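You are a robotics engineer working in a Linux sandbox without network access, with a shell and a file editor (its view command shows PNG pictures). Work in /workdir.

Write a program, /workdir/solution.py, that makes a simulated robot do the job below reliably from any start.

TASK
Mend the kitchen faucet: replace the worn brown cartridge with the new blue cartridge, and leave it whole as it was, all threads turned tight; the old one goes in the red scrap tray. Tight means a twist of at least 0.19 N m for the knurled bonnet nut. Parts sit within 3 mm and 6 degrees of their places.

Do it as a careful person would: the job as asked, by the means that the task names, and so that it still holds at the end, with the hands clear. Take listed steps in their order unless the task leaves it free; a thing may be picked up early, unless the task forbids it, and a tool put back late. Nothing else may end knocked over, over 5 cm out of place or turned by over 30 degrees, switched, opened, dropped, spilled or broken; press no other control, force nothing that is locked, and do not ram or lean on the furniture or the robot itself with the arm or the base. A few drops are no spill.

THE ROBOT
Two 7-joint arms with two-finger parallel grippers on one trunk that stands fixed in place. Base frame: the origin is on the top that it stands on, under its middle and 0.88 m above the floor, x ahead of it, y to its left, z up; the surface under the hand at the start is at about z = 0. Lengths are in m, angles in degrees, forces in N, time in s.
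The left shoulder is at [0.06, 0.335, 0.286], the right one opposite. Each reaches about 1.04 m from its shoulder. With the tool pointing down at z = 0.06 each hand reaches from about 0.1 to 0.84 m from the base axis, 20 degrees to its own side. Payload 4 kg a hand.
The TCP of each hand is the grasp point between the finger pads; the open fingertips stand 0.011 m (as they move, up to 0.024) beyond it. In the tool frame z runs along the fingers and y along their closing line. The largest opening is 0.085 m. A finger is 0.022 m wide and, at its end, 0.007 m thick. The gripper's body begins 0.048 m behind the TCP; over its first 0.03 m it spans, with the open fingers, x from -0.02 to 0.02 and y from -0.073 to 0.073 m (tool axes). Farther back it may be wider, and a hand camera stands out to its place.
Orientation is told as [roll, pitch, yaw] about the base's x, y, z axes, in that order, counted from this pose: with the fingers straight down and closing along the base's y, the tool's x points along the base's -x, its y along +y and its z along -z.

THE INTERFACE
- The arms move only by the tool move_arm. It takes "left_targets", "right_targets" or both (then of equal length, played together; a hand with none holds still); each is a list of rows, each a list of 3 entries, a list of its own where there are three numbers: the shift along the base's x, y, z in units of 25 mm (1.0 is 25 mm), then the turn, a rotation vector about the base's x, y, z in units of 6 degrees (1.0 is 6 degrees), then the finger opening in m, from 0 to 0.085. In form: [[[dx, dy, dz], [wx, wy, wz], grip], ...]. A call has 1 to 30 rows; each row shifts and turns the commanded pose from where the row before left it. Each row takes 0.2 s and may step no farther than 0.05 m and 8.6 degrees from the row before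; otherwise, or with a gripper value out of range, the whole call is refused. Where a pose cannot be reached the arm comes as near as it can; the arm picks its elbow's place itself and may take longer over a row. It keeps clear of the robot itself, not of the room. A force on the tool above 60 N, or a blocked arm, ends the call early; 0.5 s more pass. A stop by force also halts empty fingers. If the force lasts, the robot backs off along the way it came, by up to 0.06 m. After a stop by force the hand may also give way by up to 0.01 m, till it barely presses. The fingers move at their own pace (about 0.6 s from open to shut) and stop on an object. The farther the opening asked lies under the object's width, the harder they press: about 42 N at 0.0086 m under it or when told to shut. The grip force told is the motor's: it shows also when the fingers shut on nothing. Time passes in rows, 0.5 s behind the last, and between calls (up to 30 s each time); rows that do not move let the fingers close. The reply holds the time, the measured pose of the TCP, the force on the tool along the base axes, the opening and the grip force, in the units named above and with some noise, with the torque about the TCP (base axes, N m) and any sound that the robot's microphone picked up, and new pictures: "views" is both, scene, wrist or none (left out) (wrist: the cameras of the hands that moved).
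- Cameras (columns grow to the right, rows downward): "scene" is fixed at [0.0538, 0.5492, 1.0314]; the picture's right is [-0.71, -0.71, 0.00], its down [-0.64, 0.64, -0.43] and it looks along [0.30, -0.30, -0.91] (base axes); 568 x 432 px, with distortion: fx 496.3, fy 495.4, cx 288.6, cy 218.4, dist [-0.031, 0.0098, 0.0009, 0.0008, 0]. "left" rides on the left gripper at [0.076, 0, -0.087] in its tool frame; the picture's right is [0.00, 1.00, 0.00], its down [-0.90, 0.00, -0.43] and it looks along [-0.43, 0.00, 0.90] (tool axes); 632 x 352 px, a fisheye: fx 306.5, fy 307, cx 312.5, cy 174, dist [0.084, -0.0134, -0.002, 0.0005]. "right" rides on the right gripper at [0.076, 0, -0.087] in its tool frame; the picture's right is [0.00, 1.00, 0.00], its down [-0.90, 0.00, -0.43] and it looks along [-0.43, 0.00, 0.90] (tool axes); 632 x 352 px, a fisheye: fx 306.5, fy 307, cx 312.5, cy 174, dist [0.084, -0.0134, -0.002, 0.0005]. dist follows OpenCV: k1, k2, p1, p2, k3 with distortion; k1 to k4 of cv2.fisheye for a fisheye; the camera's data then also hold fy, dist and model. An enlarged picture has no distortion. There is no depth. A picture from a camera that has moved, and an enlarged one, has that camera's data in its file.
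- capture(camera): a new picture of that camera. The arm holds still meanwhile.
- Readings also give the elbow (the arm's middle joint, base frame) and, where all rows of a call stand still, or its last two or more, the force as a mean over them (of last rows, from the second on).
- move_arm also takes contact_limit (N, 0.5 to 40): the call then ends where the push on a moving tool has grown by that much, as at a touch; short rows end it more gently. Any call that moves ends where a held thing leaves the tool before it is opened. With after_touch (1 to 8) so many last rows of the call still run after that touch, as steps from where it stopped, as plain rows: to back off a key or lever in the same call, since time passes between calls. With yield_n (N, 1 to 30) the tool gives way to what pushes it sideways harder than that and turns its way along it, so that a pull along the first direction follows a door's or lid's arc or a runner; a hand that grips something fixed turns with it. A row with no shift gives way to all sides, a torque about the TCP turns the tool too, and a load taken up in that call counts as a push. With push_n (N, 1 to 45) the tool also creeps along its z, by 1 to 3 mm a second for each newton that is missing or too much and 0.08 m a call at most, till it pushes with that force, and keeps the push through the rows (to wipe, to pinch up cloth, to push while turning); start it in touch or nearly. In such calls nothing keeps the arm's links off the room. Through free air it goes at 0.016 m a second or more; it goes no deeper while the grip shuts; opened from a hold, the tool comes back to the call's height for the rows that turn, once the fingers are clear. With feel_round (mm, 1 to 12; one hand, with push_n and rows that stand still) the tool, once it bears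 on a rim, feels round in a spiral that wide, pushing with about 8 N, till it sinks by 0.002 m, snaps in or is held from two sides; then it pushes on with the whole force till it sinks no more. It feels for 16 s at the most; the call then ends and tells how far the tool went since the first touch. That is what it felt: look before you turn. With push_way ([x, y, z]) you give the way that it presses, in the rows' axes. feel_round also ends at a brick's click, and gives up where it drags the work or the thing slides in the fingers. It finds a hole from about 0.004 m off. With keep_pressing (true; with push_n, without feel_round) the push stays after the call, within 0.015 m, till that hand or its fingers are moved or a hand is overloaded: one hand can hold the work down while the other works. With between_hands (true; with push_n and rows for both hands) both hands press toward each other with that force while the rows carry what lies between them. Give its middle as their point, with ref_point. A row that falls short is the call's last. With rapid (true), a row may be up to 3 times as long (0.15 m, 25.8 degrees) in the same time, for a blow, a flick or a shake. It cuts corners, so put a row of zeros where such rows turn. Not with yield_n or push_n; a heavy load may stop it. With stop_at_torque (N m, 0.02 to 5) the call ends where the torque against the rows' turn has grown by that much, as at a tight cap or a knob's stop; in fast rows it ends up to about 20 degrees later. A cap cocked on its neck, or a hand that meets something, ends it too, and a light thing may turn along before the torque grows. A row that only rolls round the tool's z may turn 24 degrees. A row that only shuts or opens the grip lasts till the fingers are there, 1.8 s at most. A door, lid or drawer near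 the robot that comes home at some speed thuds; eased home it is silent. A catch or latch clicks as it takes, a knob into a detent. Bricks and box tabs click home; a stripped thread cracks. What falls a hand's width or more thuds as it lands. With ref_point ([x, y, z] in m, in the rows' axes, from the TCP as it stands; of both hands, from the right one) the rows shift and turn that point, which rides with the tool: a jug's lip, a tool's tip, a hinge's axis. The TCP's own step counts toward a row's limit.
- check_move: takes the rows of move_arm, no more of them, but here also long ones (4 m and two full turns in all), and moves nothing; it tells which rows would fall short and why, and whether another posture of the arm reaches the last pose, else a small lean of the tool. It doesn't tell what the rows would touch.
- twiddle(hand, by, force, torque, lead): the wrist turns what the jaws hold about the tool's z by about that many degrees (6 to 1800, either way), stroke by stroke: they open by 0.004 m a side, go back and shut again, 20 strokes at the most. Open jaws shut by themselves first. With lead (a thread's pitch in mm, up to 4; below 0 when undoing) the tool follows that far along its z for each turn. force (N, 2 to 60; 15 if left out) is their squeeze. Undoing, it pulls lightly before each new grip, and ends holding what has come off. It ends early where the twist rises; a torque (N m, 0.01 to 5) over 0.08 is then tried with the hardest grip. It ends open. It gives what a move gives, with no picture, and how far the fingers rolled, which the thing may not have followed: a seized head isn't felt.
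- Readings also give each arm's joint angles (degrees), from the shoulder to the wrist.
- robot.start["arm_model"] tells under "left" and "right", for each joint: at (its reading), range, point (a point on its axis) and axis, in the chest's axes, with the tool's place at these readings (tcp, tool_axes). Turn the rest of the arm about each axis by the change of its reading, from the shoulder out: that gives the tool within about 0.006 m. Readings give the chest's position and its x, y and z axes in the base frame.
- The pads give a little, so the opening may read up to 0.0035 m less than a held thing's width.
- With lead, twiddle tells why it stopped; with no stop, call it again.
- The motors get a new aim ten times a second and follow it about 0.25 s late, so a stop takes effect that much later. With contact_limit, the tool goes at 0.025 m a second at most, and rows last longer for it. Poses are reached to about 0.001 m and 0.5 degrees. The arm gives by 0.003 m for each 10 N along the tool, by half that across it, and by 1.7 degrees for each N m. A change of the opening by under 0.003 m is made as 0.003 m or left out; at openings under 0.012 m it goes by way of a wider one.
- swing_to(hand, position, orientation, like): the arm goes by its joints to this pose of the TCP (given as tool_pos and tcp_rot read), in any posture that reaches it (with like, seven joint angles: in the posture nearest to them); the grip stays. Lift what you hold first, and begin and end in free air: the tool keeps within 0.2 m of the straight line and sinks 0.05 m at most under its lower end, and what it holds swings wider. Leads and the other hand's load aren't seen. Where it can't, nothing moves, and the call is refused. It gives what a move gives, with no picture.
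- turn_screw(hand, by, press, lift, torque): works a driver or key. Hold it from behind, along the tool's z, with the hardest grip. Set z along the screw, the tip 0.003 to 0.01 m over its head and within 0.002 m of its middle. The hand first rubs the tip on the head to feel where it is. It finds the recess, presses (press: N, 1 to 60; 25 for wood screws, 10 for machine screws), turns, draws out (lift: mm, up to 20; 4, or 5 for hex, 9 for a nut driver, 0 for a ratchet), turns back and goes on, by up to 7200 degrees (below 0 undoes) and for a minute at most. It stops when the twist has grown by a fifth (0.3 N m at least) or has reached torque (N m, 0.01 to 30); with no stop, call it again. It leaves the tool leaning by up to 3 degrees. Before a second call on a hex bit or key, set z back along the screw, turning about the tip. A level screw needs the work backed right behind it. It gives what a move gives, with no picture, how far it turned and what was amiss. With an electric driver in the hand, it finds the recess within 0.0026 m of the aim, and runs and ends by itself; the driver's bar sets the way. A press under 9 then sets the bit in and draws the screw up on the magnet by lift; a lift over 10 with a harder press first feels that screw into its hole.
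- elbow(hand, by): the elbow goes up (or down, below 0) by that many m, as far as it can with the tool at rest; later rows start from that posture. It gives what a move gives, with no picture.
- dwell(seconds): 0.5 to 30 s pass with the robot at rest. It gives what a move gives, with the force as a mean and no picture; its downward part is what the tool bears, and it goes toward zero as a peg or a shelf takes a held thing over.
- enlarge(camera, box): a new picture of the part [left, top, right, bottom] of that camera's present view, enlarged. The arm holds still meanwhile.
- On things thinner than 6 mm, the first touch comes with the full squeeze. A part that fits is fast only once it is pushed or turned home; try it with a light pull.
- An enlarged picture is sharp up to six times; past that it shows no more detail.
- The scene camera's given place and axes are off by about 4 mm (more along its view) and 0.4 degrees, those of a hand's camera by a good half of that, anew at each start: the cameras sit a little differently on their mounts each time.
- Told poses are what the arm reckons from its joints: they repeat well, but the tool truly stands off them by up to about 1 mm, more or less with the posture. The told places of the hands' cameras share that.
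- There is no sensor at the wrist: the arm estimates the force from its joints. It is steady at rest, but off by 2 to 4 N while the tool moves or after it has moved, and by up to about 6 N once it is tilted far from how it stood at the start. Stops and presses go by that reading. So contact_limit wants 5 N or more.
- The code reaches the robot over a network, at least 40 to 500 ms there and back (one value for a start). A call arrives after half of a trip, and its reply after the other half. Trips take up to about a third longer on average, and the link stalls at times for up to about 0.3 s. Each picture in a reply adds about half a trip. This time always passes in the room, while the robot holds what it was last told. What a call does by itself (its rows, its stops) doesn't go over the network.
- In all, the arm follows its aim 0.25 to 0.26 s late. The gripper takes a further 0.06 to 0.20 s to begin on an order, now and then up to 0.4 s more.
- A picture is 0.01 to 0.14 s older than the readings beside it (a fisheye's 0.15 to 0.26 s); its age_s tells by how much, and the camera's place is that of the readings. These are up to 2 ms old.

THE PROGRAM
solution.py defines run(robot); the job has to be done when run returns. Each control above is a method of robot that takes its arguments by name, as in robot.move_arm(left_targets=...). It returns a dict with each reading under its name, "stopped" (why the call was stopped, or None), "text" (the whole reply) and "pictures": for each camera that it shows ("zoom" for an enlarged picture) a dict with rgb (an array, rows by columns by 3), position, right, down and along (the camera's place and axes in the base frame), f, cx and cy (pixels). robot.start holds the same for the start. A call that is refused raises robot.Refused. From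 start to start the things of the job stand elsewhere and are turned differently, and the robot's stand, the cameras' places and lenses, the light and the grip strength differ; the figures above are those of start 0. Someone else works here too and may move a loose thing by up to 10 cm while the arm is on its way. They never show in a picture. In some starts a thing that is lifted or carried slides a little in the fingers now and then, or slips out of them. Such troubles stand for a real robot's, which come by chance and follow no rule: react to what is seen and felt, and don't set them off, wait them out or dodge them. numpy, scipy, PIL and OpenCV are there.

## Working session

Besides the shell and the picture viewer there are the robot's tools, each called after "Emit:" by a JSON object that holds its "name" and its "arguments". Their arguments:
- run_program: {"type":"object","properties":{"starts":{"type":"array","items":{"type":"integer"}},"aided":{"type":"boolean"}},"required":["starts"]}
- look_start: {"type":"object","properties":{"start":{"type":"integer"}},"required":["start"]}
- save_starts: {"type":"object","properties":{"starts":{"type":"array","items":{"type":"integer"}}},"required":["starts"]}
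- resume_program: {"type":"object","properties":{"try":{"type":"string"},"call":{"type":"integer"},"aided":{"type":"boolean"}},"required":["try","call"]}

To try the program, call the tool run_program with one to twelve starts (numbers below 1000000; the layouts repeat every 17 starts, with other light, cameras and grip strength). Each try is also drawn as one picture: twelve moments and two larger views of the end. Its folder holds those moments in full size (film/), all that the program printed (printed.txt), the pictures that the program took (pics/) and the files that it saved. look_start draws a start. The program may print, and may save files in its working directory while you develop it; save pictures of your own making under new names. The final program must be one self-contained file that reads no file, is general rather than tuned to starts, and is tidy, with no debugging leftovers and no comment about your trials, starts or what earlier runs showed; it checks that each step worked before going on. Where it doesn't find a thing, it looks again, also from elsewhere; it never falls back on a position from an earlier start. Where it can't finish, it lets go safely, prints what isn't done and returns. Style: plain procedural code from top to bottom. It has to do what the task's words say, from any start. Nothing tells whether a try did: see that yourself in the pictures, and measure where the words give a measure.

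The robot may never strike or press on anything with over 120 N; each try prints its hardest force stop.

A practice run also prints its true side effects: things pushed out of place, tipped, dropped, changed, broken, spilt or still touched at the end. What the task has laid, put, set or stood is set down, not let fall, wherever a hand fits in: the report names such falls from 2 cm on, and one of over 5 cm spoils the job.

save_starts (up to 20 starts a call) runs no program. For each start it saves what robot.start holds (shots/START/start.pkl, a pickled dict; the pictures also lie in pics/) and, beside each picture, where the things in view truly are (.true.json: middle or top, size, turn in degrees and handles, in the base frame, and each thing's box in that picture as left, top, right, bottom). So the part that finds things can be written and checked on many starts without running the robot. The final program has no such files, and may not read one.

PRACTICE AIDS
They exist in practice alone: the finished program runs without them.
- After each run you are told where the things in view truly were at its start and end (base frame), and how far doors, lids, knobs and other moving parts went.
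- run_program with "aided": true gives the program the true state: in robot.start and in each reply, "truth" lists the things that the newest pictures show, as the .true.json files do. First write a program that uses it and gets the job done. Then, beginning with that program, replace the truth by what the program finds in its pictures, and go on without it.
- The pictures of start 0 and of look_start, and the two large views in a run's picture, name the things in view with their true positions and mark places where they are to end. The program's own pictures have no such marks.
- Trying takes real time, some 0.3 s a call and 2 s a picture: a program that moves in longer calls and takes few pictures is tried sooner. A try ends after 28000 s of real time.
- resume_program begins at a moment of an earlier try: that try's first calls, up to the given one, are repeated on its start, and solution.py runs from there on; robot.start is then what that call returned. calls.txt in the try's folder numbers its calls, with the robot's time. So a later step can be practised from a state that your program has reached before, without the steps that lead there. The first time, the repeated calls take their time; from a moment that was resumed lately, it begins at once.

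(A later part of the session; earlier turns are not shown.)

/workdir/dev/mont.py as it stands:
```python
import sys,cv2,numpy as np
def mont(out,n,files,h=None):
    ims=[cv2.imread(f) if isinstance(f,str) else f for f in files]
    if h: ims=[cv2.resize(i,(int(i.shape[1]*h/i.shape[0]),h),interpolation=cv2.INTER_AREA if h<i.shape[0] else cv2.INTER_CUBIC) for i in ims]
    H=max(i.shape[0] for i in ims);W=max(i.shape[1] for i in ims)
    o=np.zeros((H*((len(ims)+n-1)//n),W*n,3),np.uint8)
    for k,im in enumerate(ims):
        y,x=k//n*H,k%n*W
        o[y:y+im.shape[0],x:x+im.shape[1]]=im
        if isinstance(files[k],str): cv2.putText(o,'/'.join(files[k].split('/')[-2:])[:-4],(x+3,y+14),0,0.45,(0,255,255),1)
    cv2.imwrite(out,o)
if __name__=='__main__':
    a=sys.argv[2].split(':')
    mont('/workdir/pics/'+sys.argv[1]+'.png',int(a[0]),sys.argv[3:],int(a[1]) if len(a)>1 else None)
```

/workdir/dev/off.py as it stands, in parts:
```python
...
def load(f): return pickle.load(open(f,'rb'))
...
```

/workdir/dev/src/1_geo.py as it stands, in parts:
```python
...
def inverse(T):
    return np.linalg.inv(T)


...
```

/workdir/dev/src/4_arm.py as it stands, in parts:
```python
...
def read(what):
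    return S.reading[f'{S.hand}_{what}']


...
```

```bash
cd /workdir; cat dev/base.py | head -150; echo ------; cat dev/aided.py
```

```text
import numpy as np, cv2, pickle, json
from scipy.spatial.transform import Rotation as Rot
R0=np.diag([-1.,1.,-1.])
G={}
def rot(r,p,y): return Rot.from_euler('xyz',[r,p,y],degrees=True).as_matrix()@R0
def upd(r):
    G['last']=r
    for t in r.get('truth',[]) or []:
        G.setdefault('T',{})[t['name']]=t
    return r
def pos(): return np.array(G['last'][G['hand']+'_tool_pos'])
def ori(): return rot(*G['last'][G['hand']+'_tcp_rot'])
def rd(k): return G['last'][G['hand']+'_'+k]
def show(tag=''):
    r=G['last']
    print(tag,'t',r['clock'],'p',rd('tool_pos'),'r',rd('tcp_rot'),'F',rd('contact_force'),'M',rd('moment'),'w',rd('width'),'g',rd('grip_force'),'j',rd('joint angles'),'stop',r['stopped'])
    extra=[l for l in r['text'].split('\n') if not l.startswith(('left_','right_','clock','chest'))]
    if extra: print('    ',extra)
def rows(rs,**kw):
    return upd(G['robot'].move_arm(**{G['hand']+'_targets':rs},**kw))
def row(d=(0,0,0),w=(0,0,0),g=None):
    if g is not None: G['grip']=g
    return [[float(x)/0.025 for x in d],[float(x)/6 for x in w],float(G['grip'])]
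def go(p=None,R=None,g=None,step=0.03,turn=8,still=0,**kw):
    d=np.zeros(3) if p is None else np.array(p)-pos()
    w=np.zeros(3) if R is None else Rot.from_matrix(R@ori().T).as_rotvec(degrees=True)
    n=int(max(1,np.ceil(np.linalg.norm(d)/step),np.ceil(np.linalg.norm(w)/turn)))
    rs=[row(d/n,w/n,g)]*n+[row()]*still
    while rs:
        r=rows(rs[:30],**kw); rs=rs[30:]
        if r['stopped']: break
    return r
def save(name,r):
    for c,p in r['pictures'].items():
        cv2.imwrite(f'{name}.png',p['rgb'][:,:,::-1])
        pickle.dump(dict(pic=p,truth=r.get('truth'),pos=pos(),R=ori()),open(f'{name}.pkl','wb'))
def snap(name,box=None,cam=None):
    cam=cam or G['hand']
    r=G['robot'].capture(camera=cam) if box is None else G['robot'].enlarge(camera=cam,box=[int(b) for b in box])
    for t in r.get('truth',[]) or []: G.setdefault('T',{})[t['name']]=t
    if G['hand']+'_tool_pos' in r: G['last']=r
    save(name,r); return r
def lookpose(target,dist,az,tilt):
    # camera looks at target, from direction az (deg, the way it looks), tilt from straight down
    R=rot(0,25.5-tilt,az)
    along=R@np.array([-0.43,0,0.903]); cam=np.array(target)-dist*along
    return cam-R@np.array([0.076,0,-0.087]),R
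def init(robot,hand):
    G.update(robot=robot,hand=hand,grip=0.085); upd(robot.start)
def truth(*names):
    for n,t in G.get('T',{}).items():
        if any(k in n for k in ('cartridge','dome','lever h','nut','ring','washer','faucet','tray')) or n in names: print('   T',{k:v for k,v in t.items() if k!='box'})
def yawto(y):
    # turn about z the long way if needed: y is unwrapped, G['yaw'] tracks
    cur=G.get('yaw',0); R=ori()
    go(R=rot(0,0,cur)) if abs(R[2,2])<0.9995 else None
    n=int(np.ceil(abs(y-cur)/20))
    if n: rows([row(w=(0,0,(y-cur)/n))]*n)
    G['yaw']=y
def project(pic,P):
    d=np.atleast_2d(P)-pic['position']; x,y,z=d@pic['right'],d@pic['down'],d@pic['along']
    if pic.get('model')=='fisheye':
        r=np.hypot(x,y); th=np.arctan2(r,z); k=pic['dist']
        s=th*(1+k[0]*th**2+k[1]*th**4+k[2]*th**6+k[3]*th**8)/np.maximum(r,1e-9)
        return np.stack([pic['f']*x*s+pic['cx'],pic['fy']*y*s+pic['cy']],-1)
    return np.stack([pic['f']*x/z+pic['cx'],pic['f']*y/z+pic['cy']],-1)
def campic():
    p=dict(G['robot'].start['pictures'].get(G['hand']) or dict(f=306.5,fy=307,cx=312.5,cy=174,dist=[0.084,-0.0134,-0.002,0.0005],model='fisheye')) if 'left' in G['robot'].start['pictures'] else dict(f=306.5,fy=307,cx=312.5,cy=174,dist=[0.084,-0.0134,-0.002,0.0005],model='fisheye')
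    R=ori(); p.update(position=pos()+R@[0.076,0,-0.087],right=R@[0,1,0],down=R@[-0.902,0,-0.431],along=R@[-0.431,0,0.902])
    return p
def zoom(name,P,half):
    p=campic(); u,v=project(p,P)[0]; h=max(53,half*306/np.linalg.norm(np.array(P)-p['position']))
    h=min(h,175); u=np.clip(u,h,631-h); v=np.clip(v,h,351-h)
    return snap(name,(u-h,v-h,u+h,v+h))
------
EZ=np.array([0,0,1.])
NAMES=dict(lever='lever handle',dome='dome cover',nut='knurled bonnet nut',ring='pressure ring',old='worn brown cartridge',new='new blue cartridge')
WID=dict(lever=.038,dome=.056,nut=.05,ring=.037,old=.024,new=.024)
HGT=dict(lever=.035,dome=.049,nut=.042,ring=.008,old=.076,new=.076)
SEAT=dict(lever=.138,dome=.087,nut=.090,ring=.119,old=.079,new=.079)
TIP=dict(lever=.004,dome=.016,nut=.012,ring=.0012,old=.042,new=.042)
def reach(w): return 0.011+np.sqrt(.05715**2-(w/2-.0051)**2)-.0432
def wrap(a): return (a+180)%360-180
def bearing(p):
    s=1 if G['hand']=='left' else -1
    return np.degrees(np.arctan2(p[1]-s*.335,p[0]-.06))
def yaw(): return rd('tcp_rot')[2]
def goy(p,y,g=None):
    s=-1 if G['hand']=='left' else 1
    j=rd('joint angles')[6]; b=bearing(p)-bearing(pos())
    d=min((wrap(y-yaw())+k for k in (-360,0,360)),key=lambda d:abs(j+s*(d-b)))
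    if abs(d)>30:
        n=int(np.ceil(abs(d)/22)); rows([row(w=(0,0,d/n),g=g)]*n)
    r=go(p,rot(0,0,y),g,step=0.025)
    if np.linalg.norm(pos()-p)>0.003 or r['stopped']: show('SHORT %s'%np.round(p,3))
def fine(p,y):
    for i in range(3):
        if np.linalg.norm((pos()-p)[:2])<0.00025 and abs(wrap(y-yaw()))<0.3: break
        go(p,rot(0,0,y))
N=[0]
def pic(tag,P=None,half=0.05):
    N[0]+=1; name='%03d_%s'%(N[0],tag)
    r=snap(name) if P is None else zoom(name,P,half)
    return {t['name']:t for t in r.get('truth',[])}
def where(k,T=None):
    t=(T or G['T']).get(NAMES[k]) or G['T'][NAMES[k]]
    c=np.array(t['centre']); y=np.radians(t['yaw']+90); f=np.array([np.cos(y),np.sin(y),0])
    if k=='lever': c=c+f*0.0335
    if k in('old','new'): c=c+f*0.0017
    c[2]-=HGT[k]/2
    return c,t['yaw']+90,t['tilt']
def held(k,tag):
    T=pic(k+'_'+tag,pos()-EZ*0.02,0.055)
    c,y,tilt=where(k,T); d=ori().T@(c-pos())
    print('HELD',k,tag,np.round(d*1000,1),'yaw',round(wrap(y-yaw()),1),'tilt',tilt,'w',rd('width'),'t',G['last']['clock'], 'slip' if G['last']['stopped'] else '')
    return c,y,tilt
class Lost(Exception): pass
def check(k):
    if rd('width')<WID[k]-0.006 or 'le' in (G['last']['stopped'] or '').replace('left hand',''):
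        show('LOST '+k); pic('lost'); G['robot'].dwell(seconds=2); go(pos()+EZ*0.05); pic('lost'); snap('lost_scene',cam='scene'); truth(); print('LOSTAT',G['T'][NAMES[k]]); raise Lost()
def gz(k): return TIP[k]+reach(WID[k])
def setdown(k,m,y,z):
    goy(np.r_[m[:2],pos()[2]],y); check(k)
    go(np.r_[m[:2],z+gz(k)+0.02]); check(k); held(k,'low')
    go(np.r_[m[:2],z+gz(k)-0.008],step=0.004,contact_limit=6); show('set '+k)
    rows([row(g=WID[k]+0.02)]); go(np.r_[m[:2],0.2]); pic(k+'_laid',np.r_[m[:2],z+HGT[k]/2])
def job(robot):
    init(robot,'left')
    c,a,_=where('dome'); c[2]=0
    hand='left' if c[1]>0 else 'right'; s=1 if hand=='left' else -1
    G['hand']='right' if s>0 else 'left'
    p=pos(); go([0.3,-s*0.5,0.42],rot(0,0,yaw()+bearing([0.3,-s*0.5])-bearing(p)),step=0.04); show('parked')
    G['hand']=hand
    ex=np.array([np.cos(np.radians(a)),np.sin(np.radians(a)),0]); ey=np.array([-ex[1],ex[0],0]); Y=a+180
    go(c-ex*0.02+EZ*0.27,rot(0,0,yaw()+bearing(c)-bearing(pos()))); goy(c-ex*0.02+EZ*0.26,Y); show('above'); pic('over')
    for dy in (-110,0,110):
        goy(c+EZ*0.25,Y+dy); pic('cal',c+EZ*0.16,0.04); show('cal')
    spots=dict(lever=c+ex*0.04+ey*0.29,dome=c+ex*0.04+ey*0.19,nut=c-ex*0.06+ey*0.19,ring=c-ex*0.09+ey*0.28)
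    for k in ('lever','dome','nut','ring','old'):
        goy(c+EZ*0.22,Y,WID[k]+0.02); pic(k+'_seated',c+EZ*(SEAT[k]+HGT[k]/2))
        p=c+EZ*(SEAT[k]+gz(k)); go(p+EZ*0.015); fine(p,Y); go(p)
        if k=='nut':
            r=upd(robot.twiddle(hand=hand,by=-1800,force=30,torque=1.5,lead=-1.5)); show('tw'); G['grip']=0
            if rd('width')>0.052:
                r=upd(robot.twiddle(hand=hand,by=-720,force=30,torque=1.5,lead=-1.5)); show('tw')
        else: rows([row(g=0)]); show('grip '+k)
        held(k,'gripped')
        up=0.165-SEAT[k] if k!='old' else 0.035
        rows([row((0,0,0.004))]*5+[row((0,0,(up-0.02)/5))]*5); show('up '+k); check(k); held(k,'up')
        if k=='old':
            t=G['T']['red scrap tray']; m=np.array(t.get('centre',t.get('top'))); setdown(k,m,Y,0.019)
        else: setdown(k,spots[k],Y,0.017)
    for k in ('new','ring','nut','dome','lever'):
        goy(c+EZ*0.25,Y); pic('board')
        for attempt in range(4):
            m,y,tilt=where(k); yy=Y
            if k=='new':
                yy=a+90 if (m-c)@ex>0.04 and (m-c)@ey>-0.06 else (a-90 if (m-c)@ex>0.04 else Y)
                if (m-c)@ex>0.04 and (m-c)@ey>-0.06: yy=a-90
            if k=='lever': yy=y+180
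            goy(np.r_[m[:2],0.2],yy,WID[k]+0.025); pic(k+'_over'); T=pic(k+'_loose',m+EZ*HGT[k]/2)
            m2,y,tilt=where(k,T)
            if np.linalg.norm(m2-m)>0.004: print('MOVED',k,m,m2); continue
            p=m+EZ*gz(k); go(p+EZ*0.04); T=pic(k+'_near',m+EZ*HGT[k]/2); m2,y,tilt=where(k,T)
            if np.linalg.norm(m2-m)>0.004: print('MOVED near',k,m,m2); go(np.r_[m[:2],0.2]); continue
            fine(p+EZ*0.01,yy); go(p); T=pic(k+'_between',m+EZ*HGT[k]/2); m2,y,tilt=where(k,T)
            if np.linalg.norm(m2-m)>0.004: print('MOVED between',k,m,m2); go(np.r_[m[:2],0.2]); continue
            break
        rows([row(g=0)]); show('grip '+k); held(k,'gripped')
        zc=(0.165 if k!='new' else 0.112)+gz(k)
        go(np.r_[pos()[:2],zc],step=0.02); check(k); m,y,tilt=held(k,'up')
        yy=yaw()+a-y if k in('new','lever') else Y
        goy(c+EZ*zc,yy); check(k); m,y,tilt=held(k,'over')
        if k in('new','lever'): yy=yaw()+wrap(a-y)
        off=pos()-m
        fine(c+EZ*zc+off*[1,1,0],yy); pic(k+'_aim',pos()-EZ*0.06,0.06)
        z=SEAT[k]+off[2]+(0.005 if k=='nut' else 0)
        r=go(np.r_[pos()[:2],z-0.004],step=0.005,contact_limit=8); show('in '+k); print('GAP',k,round((pos()[2]-z)*1000,1)); held(k,'in')
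        if k=='lever':
            for f in (25,35,45):
                r=rows([row()]*12,push_n=f); show('push'); print('GAP',k,f,round((pos()[2]-z)*1000,1),pic('pushed',pos()-EZ*0.02,0.055).get(NAMES[k]))
        if k=='nut':
            for i in range(2):
                r=upd(robot.twiddle(hand=hand,by=1800,force=30,torque=0.4,lead=1.5)); show('tw'); G['grip']=0.075
                print(pic('nut_turned',c+EZ*0.12).get(NAMES[k]))
                if r['stopped']: break
        rows([row(g=min(0.085,WID[k]+0.02))]); go(np.r_[pos()[:2],0.22]); T=pic(k+'_fitted',c+EZ*(SEAT[k]+HGT[k]/2))
        m,y,tilt=where(k,T); print('FITTED',k,np.round((m-c-EZ*SEAT[k])*1000,1),wrap(y-a),tilt)
    go(np.r_[pos()[:2],0.3])
def run(robot):
    import sys
    out=sys.stdout; sys.stdout=open('log.txt','w')
    try: job(robot)
    except Lost: pass
    finally: sys.stdout.close(); sys.stdout=out
    print(''.join(l[:100]+'\n' for l in open('log.txt').read().split('\n') if l.startswith(('LOST','MOVED','SHORT','NOT'))))
```

View /workdir/start0/pics/000_scene.png

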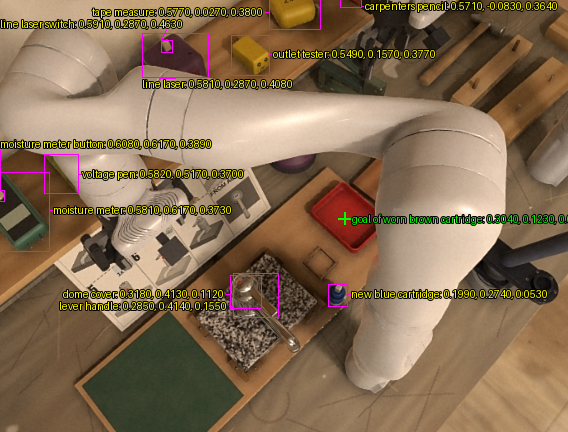

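```bash
cd /workdir; ls shots/0 shots/0/pics; python3 dev/mont.py a 4:300 $(for i in 0 1 2 3 4 5 6 7 8 9 10 11 12 13 14 15; do ls shots/$i/pics/*scene.png; done); ls runs/010_start2 runs/009_start2 | head -150 | tr '\n' ' '
```

```text
shots/0:
pics
start.pkl

shots/0/pics:
000_left.json
000_left.png
000_left.true.json
000_right.json
000_right.png
000_right.true.json
000_scene.json
000_scene.png
000_scene.true.json
runs/009_start2: 001_lever_side.pkl 001_lever_side.png 002_lever_top.pkl 002_lever_top.png 003_new_side.pkl 003_new_side.png 004_new_side.pkl 004_new_side.png 005_nut_tilt.pkl 005_nut_tilt.png 006_nut_held60.pkl 006_nut_held60.png 007_nut_lying.pkl 007_nut_lying.png 008_nut_lying.pkl 008_nut_lying.png 009_nut_lying.pkl 009_nut_lying.png 010_dome_tilt.pkl 010_dome_tilt.png 011_dome_held60.pkl 011_dome_held60.png 012_dome_lying.pkl 012_dome_lying.png 013_dome_lying.pkl 013_dome_lying.png 014_dome_lying.pkl 014_dome_lying.png 015_lever_tilt.pkl 015_lever_tilt.png 016_lever_held60.pkl 016_lever_held60.png 017_lever_lying.pkl 017_lever_lying.png 018_lever_lying.pkl 018_lever_lying.png 019_lever_lying.pkl 019_lever_lying.png calls.txt film film.png log.txt pics printed.txt solution.py  runs/010_start2: 001_body.pkl 001_body.png 002_body.pkl 002_body.png 003_body.pkl 003_body.png 004_body.pkl 004_body.png 005_body.pkl 005_body.png 006_body.pkl 006_body.png 007_body.pkl 007_body.png 008_spout.pkl 008_spout.png 009_spout.pkl 009_spout.png 010_dome.pkl 010_dome.png 011_dome.pkl 011_dome.png 012_dome.pkl 012_dome.png 013_dome.pkl 013_dome.png 014_nut.pkl 014_nut.png 015_nut.pkl 015_nut.png 016_nut.pkl 016_nut.png 017_nut.pkl 017_nut.png 018_ring.pkl 018_ring.png 019_ring.pkl 019_ring.png 020_ring.pkl 020_ring.png 021_ring.pkl 021_ring.png 022_lever.pkl 022_lever.png 023_lever.pkl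 023_lever.png 024_lever.pkl 024_lever.png 025_lever.pkl 025_lever.png 026_new.pkl 026_new.png 027_new.pkl 027_new.png 028_new.pkl 028_new.png 029_new.pkl 029_new.png 030_old.pkl 030_old.png 031_old.pkl 031_old.png 032_old.pkl 032_old.png 033_old.pkl 033_old.png 034_wide.pkl 034_wide.png 035_wide.pkl 035_wide.png 036_wide.pkl 036_wide.png 037_wide.pkl 037_wide.png 038_wide.pkl 038_wide.png 039_wide.pkl 039_wide.png 040_wide.pkl 040_wide.png calls.txt film film.png log.txt pics printed.txt solution.py 
```

View /workdir/pics/a.png

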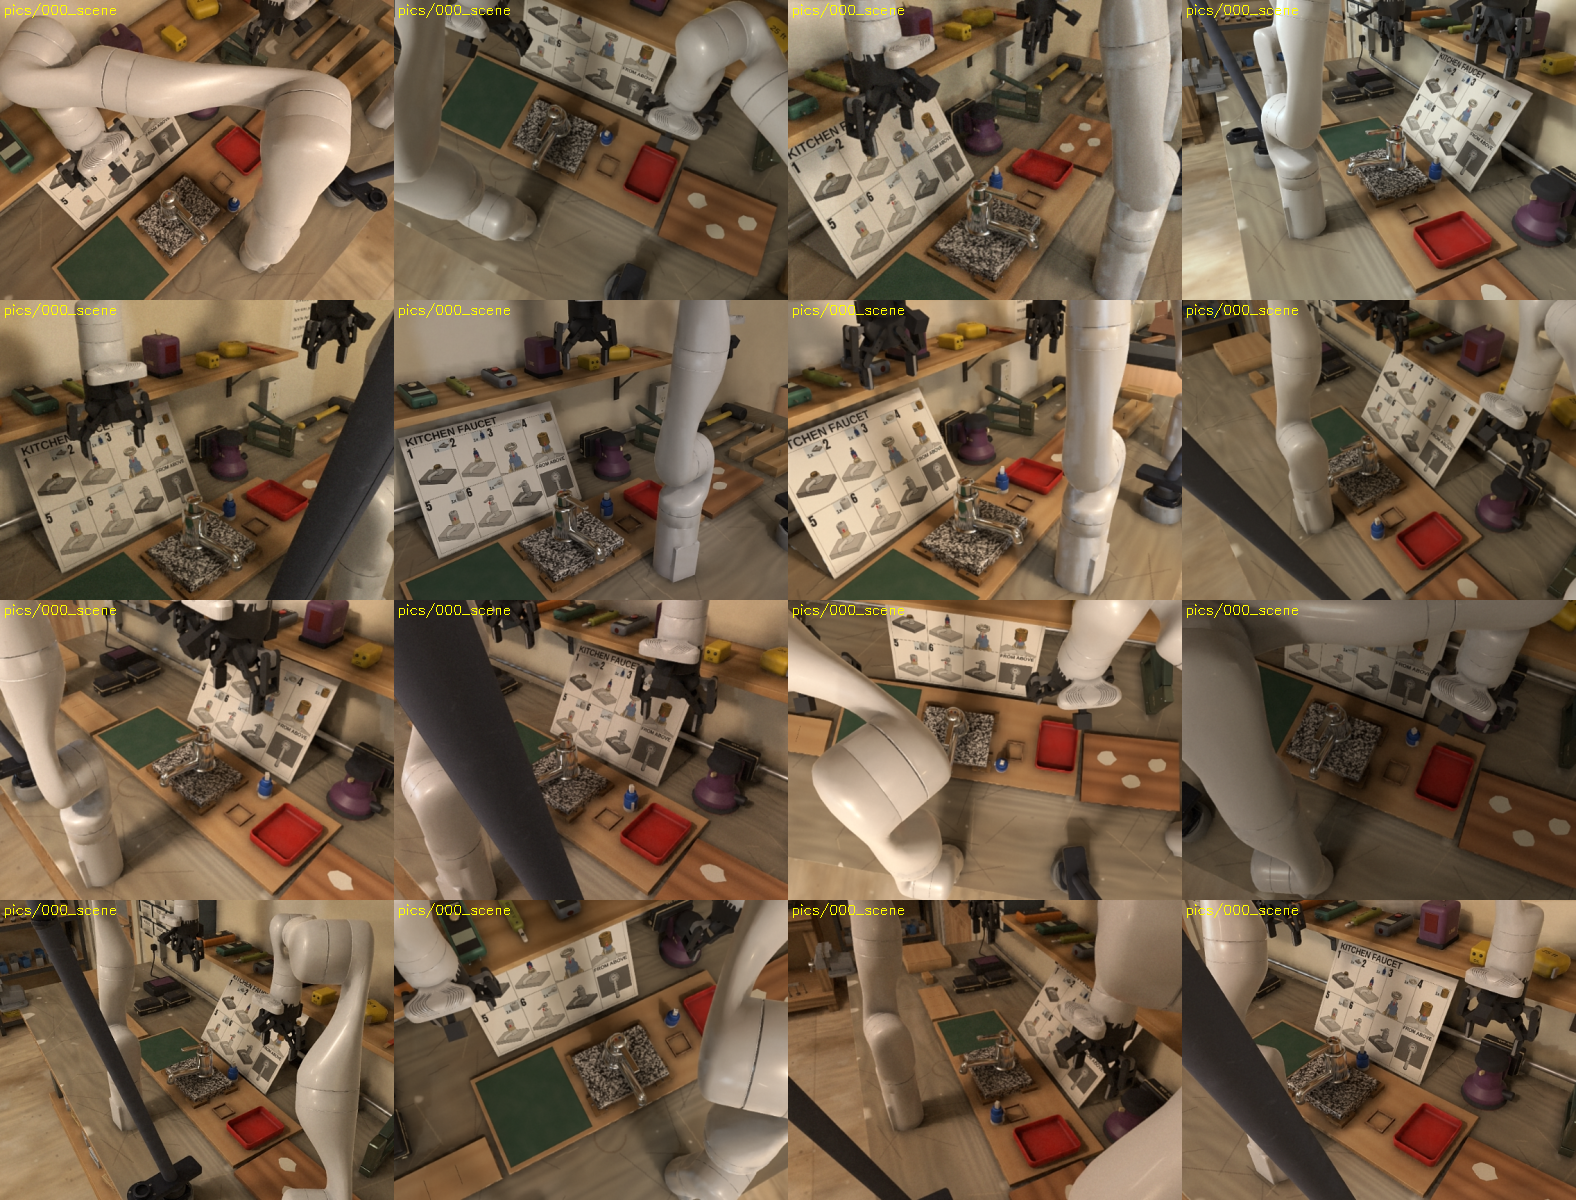

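```bash
cd /workdir; python3 dev/mont.py b 4:270 runs/010_start2/03[4-9]_wide.png runs/010_start2/040_wide.png shots/0/pics/000_left.png shots/3/pics/000_right.png shots/7/pics/000_left.png shots/9/pics/000_right.png shots/12/pics/000_left.png
```

```text
(no output)
```

View /workdir/pics/b.png

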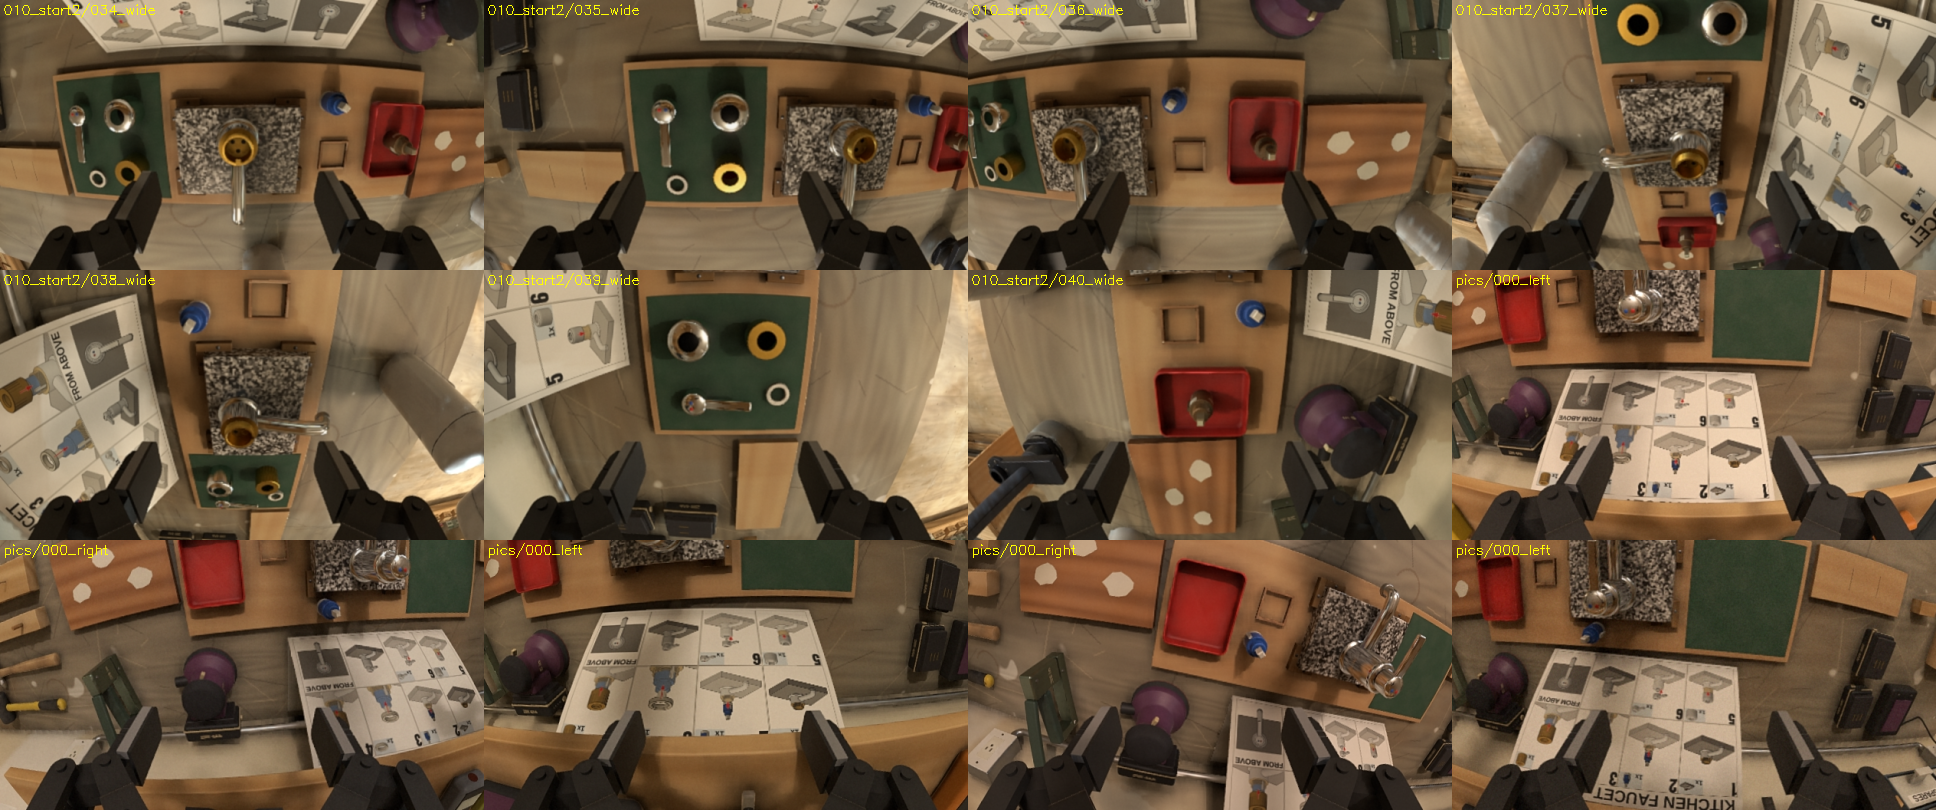

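```bash
cd /workdir; for s in 0 7 9; do grep -A1 -E "^tw|^grip lever|^in |^GAP|^push" runs/008_start$s/log.txt | grep -v '^--' | grep -E "^tw|^    |^GAP" | cut -c1-330 | awk '!seen[$0]++' | head -20; echo; done; python3 - <<'E'
import json,glob
for s in range(17):
    d={}
    for f in glob.glob(f'shots/{s}/pics/*.true.json'):
        j=json.load(open(f)); j=j if isinstance(j,list) else j.get('things',j)
        for t in j: d[t['name']]=t
    g=lambda n:(d[n].get('centre',d[n].get('top'))[:2],d[n].get('yaw')) if n in d else None
    print(s,g('dome cover'),g('lever handle'),g('red scrap tray'))
E
```

```text
     ["left joints allow a turn about the tool's z of: [250.0, -190.0]"]

     ["left joints allow a turn about the tool's z of: [210.0, -180.0]"]
tw t 130.6 p [0.2629, 0.383, 0.127] r [-0.1, -0.7, 101.4] F [-2.1, 0.1, -0.4] M [-0.14, -0.31, -0.1] w 0.0744 g 0.2 j [40.7, 69.5, 125.9, 143.8, -49.6, 91.6, -170.7] stop None
     ['fingers rolled: -820.0', 'strokes: 5']
tw t 218.8 p [0.2637, 0.3856, 0.133] r [-0.8, -0.1, 74.2] F [-1.0, 0.3, -1.7] M [-0.26, -0.12, 0.09] w 0.0741 g 0.1 j [43.7, 61.2, 121.3, 143.5, -49.6, 83.6, -148.6] stop None
     ['fingers rolled: -695.0', 'strokes: 6']

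     ["left joints allow a turn about the tool's z of: [230.0, -260.0]"]

0 ([0.318, 0.413], -91.0) ([0.285, 0.414], -91.0) ([0.304, 0.123], -91.0)
1 ([0.344, 0.333], -93.0) ([0.31, 0.335], -93.0) ([0.317, 0.044], -93.0)
2 ([0.363, 0.348], -97.0) ([0.329, 0.352], -97.0) ([0.319, 0.061], -97.0)
3 ([0.33, -0.219], -83.0) ([0.297, -0.223], -83.0) ([0.353, -0.508], -83.0)
4 ([0.378, -0.173], -79.0) ([0.345, -0.179], -79.0) ([0.422, -0.46], -79.0)
5 ([0.216, 0.537], -76.0) ([0.184, 0.528], -76.0) ([0.278, 0.253], -76.0)
6 ([0.308, 0.393], -85.0) ([0.275, 0.39], -85.0) ([0.325, 0.103], -85.0)
7 ([0.263, 0.383], -88.0) ([0.229, 0.382], -88.0) ([0.263, 0.093], -88.0)
8 ([0.406, -0.206], -80.0) ([0.373, -0.211], -80.0) ([0.445, -0.493], -80.0)
9 ([0.441, 0.332], -103.0) ([0.408, 0.34], -103.0) ([0.364, 0.052], -103.0)
10 ([0.429, 0.271], -104.0) ([0.397, 0.279], -104.0) ([0.348, -0.008], -104.0)
11 ([0.381, -0.189], -81.0) ([0.348, -0.195], -81.0) ([0.417, -0.477], -81.0)
12 ([0.358, 0.336], -95.0) ([0.325, 0.339], -95.0) ([0.324, 0.048], -95.0)
13 ([0.388, -0.274], -82.0) ([0.355, -0.278], -82.0) ([0.417, -0.563], -82.0)
14 ([0.386, 0.365], -95.0) ([0.352, 0.368], -95.0) ([0.351, 0.077], -95.0)
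15 ([0.32, 0.385], -91.0) ([0.286, 0.386], -91.0) ([0.307, 0.095], -91.0)
16 ([0.358, -0.193], -81.0) ([0.325, -0.198], -81.0) ([0.393, -0.481], -81.0)
```

```bash
cd /workdir; for s in 1 3; do grep -h -A1 -E "^tw" runs/007_start$s/log.txt | grep -v '^--' | cut -c1-300; done; for s in 0 2 4 5 8 9 15; do echo S$s; grep -h -A1 -E "^tw" runs/008_start$s/log.txt | grep -v '^--'| sed 's/ r \[.*\] F/ F/' | cut -c1-260; done; grep -n twiddle runs/008_start2/calls.txt
```

```text
S0
S2
tw t 129.9 p [0.3622, 0.348, 0.1275] F [-1.3, -4.5, 0.4] M [0.72, -0.06, 0.0] w 0.0745 g 0.0 j [54.5, 51.8, 97.4, 129.5, -55.3, 71.1, -170.9] stop None
     ['fingers rolled: -790.0', 'strokes: 5']
tw t 182.6 p [0.3623, 0.3485, 0.1343] F [-0.6, 0.4, -2.3] M [0.01, -0.07, 0.02] w 0.05 g 48.7 j [54.5, 53.7, 100.3, 128.6, -54.9, 74.7, -170.1] stop it has come off its thread and is still held
     ['fingers rolled: -540.0', 'strokes: 4', 'stopped: it has come off its thread and is still held']
tw t 377.0 p [0.3633, 0.3482, 0.1241] F [2.0, -2.0, -1.4] M [0.41, 0.29, 0.14] w 0.0745 g 0.1 j [-56.3, 50.3, -86.7, 126.5, 58.2, 65.5, 175.0] stop None
     ['fingers rolled: 950.0', 'strokes: 6']
tw t 403.6 p [0.364, 0.3482, 0.1231] F [0.5, 0.3, -0.5] M [0.03, 0.1, 0.04] w 0.0749 g 0.1 j [-47.9, 29.3, -59.5, 126.4, 37.4, 44.0, 94.7] stop the twist at the wrist rose to the torque asked for
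     ['fingers rolled: 119.0', 'strokes: 3', 'stopped: the twist at the wrist rose to the torque asked for']
S4
tw t 129.2 p [0.3783, -0.172, 0.1282] F [-1.8, -2.1, -1.2] M [0.04, -0.38, -0.17] w 0.0744 g 0.1 j [-21.6, 46.2, -76.4, 117.6, 53.5, 61.7, 169.6] stop None
     ['fingers rolled: -780.0', 'strokes: 5']
tw t 201.7 p [0.3779, -0.1733, 0.1303] F [-2.8, -2.5, 0.7] M [0.33, -0.52, -0.11] w 0.0744 g 0.0 j [-22.9, 48.6, -79.6, 117.5, 54.9, 64.3, 168.3] stop None
     ['fingers rolled: -720.0', 'strokes: 5']
tw t 390.4 p [0.3786, -0.1731, 0.1228] F [-1.7, -3.9, -1.8] M [0.34, -0.31, -0.1] w 0.0744 g 0.1 j [74.8, 38.2, 72.8, 121.1, -46.3, 55.7, -175.1] stop None
     ['fingers rolled: 930.0', 'strokes: 6']
tw t 417.7 p [0.3784, -0.1732, 0.1224] F [-1.0, -3.3, 1.6] M [0.44, -0.29, -0.21] w 0.0752 g 0.0 j [60.0, 26.5, 46.4, 120.6, -28.8, 43.9, -110.8] stop the twist at the wrist rose to the torque asked for
     ['fingers rolled: 143.0', 'strokes: 3', 'stopped: the twist at the wrist rose to the torque asked for']
S5
tw t 145.1 p [0.2155, 0.5363, 0.128] F [0.7, 0.5, -1.4] M [-0.06, 0.12, -0.07] w 0.0744 g 0.0 j [87.4, -13.9, 139.5, 135.8, 15.5, 34.7, -164.1] stop None
     ['fingers rolled: -910.0', 'strokes: 6']
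tw t 164.8 p [0.2159, 0.5366, 0.1341] F [-0.9, -1.5, -2.6] M [0.13, -0.12, -0.09] w 0.05 g 40.5 j [87.2, -12.7, 139.9, 135.1, 13.2, 36.0, -171.3] stop it has come off its thread and is still held
     ['fingers rolled: -190.0', 'strokes: 2', 'stopped: it has come off its thread and is still held']
tw t 361.0 p [0.2154, 0.5368, 0.124] F [0.4, -0.3, -0.5] M [-0.14, 0.12, 0.05] w 0.074 g 0.0 j [73.0, -71.6, 68.3, 136.6, 62.0, 90.3, 163.2] stop None
     ['fingers rolled: 930.0', 'strokes: 6']
tw t 388.4 p [0.2159, 0.5371, 0.1239] F [-0.7, 0.0, -0.1] M [-0.07, -0.1, 0.16] w 0.074 g 0.0 j [67.7, -56.0, 80.6, 136.5, 59.4, 71.7, 90.8] stop the twist at the wrist rose to the torque asked for
     ['fingers rolled: 143.0', 'strokes: 3', 'stopped: the twist at the wrist rose to the torque asked for']
S8
tw t 132.6 p [0.4064, -0.2056, 0.1272] F [0.0, 0.2, -0.4] M [-0.06, 0.14, 0.22] w 0.0745 g 0.1 j [-27.2, 48.4, -76.6, 114.9, 54.1, 63.9, 165.9] stop None
     ['fingers rolled: -770.0', 'strokes: 5']
tw t 202.3 p [0.4063, -0.2062, 0.1348] F [0.4, 0.3, -2.7] M [-0.12, 0.13, 0.03] w 0.0502 g 49.8 j [-27.9, 48.4, -77.9, 114.1, 53.1, 65.5, 166.2] stop it has come off its thread and is still held
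     ['fingers rolled: -720.0', 'strokes: 5', 'stopped: it has come off its thread and is still held']
tw t 406.6 p [0.4057, -0.2055, 0.124] F [0.7, -0.3, -0.5] M [0.04, 0.05, 0.17] w 0.0737 g 0.1 j [69.4, 44.9, 79.6, 118.6, -51.5, 63.5, -174.9] stop None
     ['fingers rolled: 940.0', 'strokes: 6']
tw t 433.5 p [0.4064, -0.2054, 0.1238] F [-0.8, -0.7, -0.3] M [0.19, -0.01, 0.35] w 0.0733 g 0.1 j [56.3, 29.2, 50.9, 118.2, -31.6, 46.7, -99.8] stop the twist at the wrist rose to the torque asked for
     ['fingers rolled: 135.0', 'strokes: 3', 'stopped: the twist at the wrist rose to the torque asked for']
S9
S15
tw t 162.3 p [0.3191, 0.3855, 0.1271] F [-1.3, -1.2, 1.3] M [-0.01, -0.23, 0.15] w 0.0743 g 0.1 j [128.0, -15.2, 138.0, 134.8, 17.8, 35.1, -172.5] stop None
     ['fingers rolled: -890.0', 'strokes: 6']
tw t 198.2 p [0.3197, 0.3855, 0.1333] F [-0.7, 0.5, -2.0] M [-0.11, -0.25, 0.06] w 0.05 g 45.1 j [127.6, -13.8, 138.6, 134.4, 15.0, 36.0, -168.8] stop it has come off its thread and is still held
     ['fingers rolled: -360.0', 'strokes: 3', 'stopped: it has come off its thread and is still held']
tw t 427.2 p [0.32, 0.3852, 0.1259] F [-0.2, -1.7, -0.5] M [0.22, -0.13, 0.19] w 0.0749 g 0.1 j [114.3, -71.8, 68.6, 135.3, 62.3, 90.9, 167.6] stop None
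     ['fingers rolled: 960.0', 'strokes: 6']
tw t 454.5 p [0.3208, 0.3866, 0.1263] F [0.7, -0.5, -0.5] M [0.13, -0.1, 0.19] w 0.074 g 0.0 j [107.5, -50.3, 85.1, 135.4, 57.5, 65.8, 74.0] stop the twist at the wrist rose to the torque asked for
     ['fingers rolled: 125.0', 'strokes: 3', 'stopped: the twist at the wrist rose to the torque asked for']
59:59 129.9 s twiddle
60:60 182.6 s twiddle
187:187 377.0 s twiddle
189:189 403.6 s twiddlegrep: runs/007_start1/log.txt: No such file or directory
grep: runs/007_start3/log.txt: No such file or directory
```

```bash
cd /workdir; python3 - <<'E'
exec(open('dev/off.py').read().split('for f in sorted')[0]); exec(open('dev/src/1_geo.py').read())
np.set_printoptions(precision=3,suppress=True)
for f in ['runs/010_start2/008_spout.pkl','runs/010_start2/034_wide.pkl','runs/007_start1/'+sorted(x for x in os.listdir('runs/007_start1') if x.endswith('up.pkl'))[0]]:
    d=pickle.load(open(f,'rb')); p=d['pic']
    eye=np.eye(4); eye[:3]=np.transpose([p['right'],p['down'],p['along'],np.multiply(p['position'],1000)])
    H=d.get('hand')
    if H is None: H=np.eye(4); H[:3,:3]=d['R']@np.diag([1,-1,-1]); H[:3,3]=d['pos']*1000
    print((inverse(H)@eye)[:3],{k:v for k,v in p.items() if k in('f','cx','cy','model','fy')})
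E
cat dev/t6.py | head -40
```

```text
[[ 0.001 -0.903 -0.43  76.306]
 [-1.    -0.001 -0.002  0.635]
 [ 0.001  0.43  -0.903 86.872]] {'f': 675.8, 'cx': 319.9, 'cy': 313.3}
[[ 0.002 -0.903 -0.43  76.166]
 [-1.    -0.002 -0.001  0.764]
 [ 0.     0.43  -0.903 86.588]] {'f': 306.5, 'cx': 312.5, 'cy': 174.0, 'fy': 307.0, 'model': 'fisheye'}
[[ 0.001 -0.902 -0.431 76.626]
 [-1.    -0.001 -0.001  0.57 ]
 [ 0.     0.431 -0.902 86.401]] {'f': 657.0, 'cx': 317.1, 'cy': 188.9}
exec(open('/workdir/dev/off.py').read())
import json
print(CAMERA)
for i in range(17):
    s=load(f'/workdir/shots/{i}/start.pkl'); th={}
    for f in glob.glob(f'/workdir/shots/{i}/pics/*.true.json'):
        for t in json.load(open(f))['things']: th[t['name']]=t
    T=tpose('dome',th.values()); T[2,3]=0; B=inverse(T); hand='left' if T[1,3]>0 else 'right'; sh=SHOULDERS[hand]
    tr=th['red scrap tray']; n=tpose('new',th.values())
    print(i,T[:2,3],round(heading(T[:,0])),'span',round(norm(T[:3,3]+[0,0,123+310]-sh)),'sh',apply(B,sh)[:2].round(),'tray',apply(B,np.array(tr.get('top',tr.get('centre')))*1000)[:2].round(),round(wrap(tr['yaw']+90-heading(T[:,0]))),
      'new',None if n is None else (apply(B,n[:3,3])[:2].round(),round(norm(n[:3,3]+[0,0,66+310]-sh))),[apply(B,np.array(s[h+'_tool_pos'])*1000).round() for h in (hand,'left' if hand=='right' else 'right')])
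ims=[]
for i,h in ((2,'left'),(4,'left'),(15,'right'),(8,'right')):
    s=load(f'/workdir/shots/{i}/start.pkl'); S.hand=h; tell(s); v=make_view(s['pictures']['scene']); H=hand_pose()
    P=apply(H,(30,0,80)); u0=project(v,P); k=2.6
    im=cv2.warpAffine(v.rgb[:,:,::-1],np.array([[k,0,350-k*u0[0]],[0,k,350-k*u0[1]]]),(700,700),flags=cv2.INTER_CUBIC)
    shp=gripper(85)[0]+[cylinder(42, 70, 145), cylinder(50, 145, 365), box((58, 104), (-23, 23), (76, 120), pitch=25.5),box((30, 84), (-48, 48), (140, 180))]
    for u in (project(v,apply(H,wires(shp,4)[:,:3]))-u0)*k+350: cv2.circle(im,tuple(np.round(u*16).astype(int)),8,(255,0,255),-1,cv2.LINE_AA,4)
    ims.append(im)
mont('/workdir/pics/a.png',2,ims)
```

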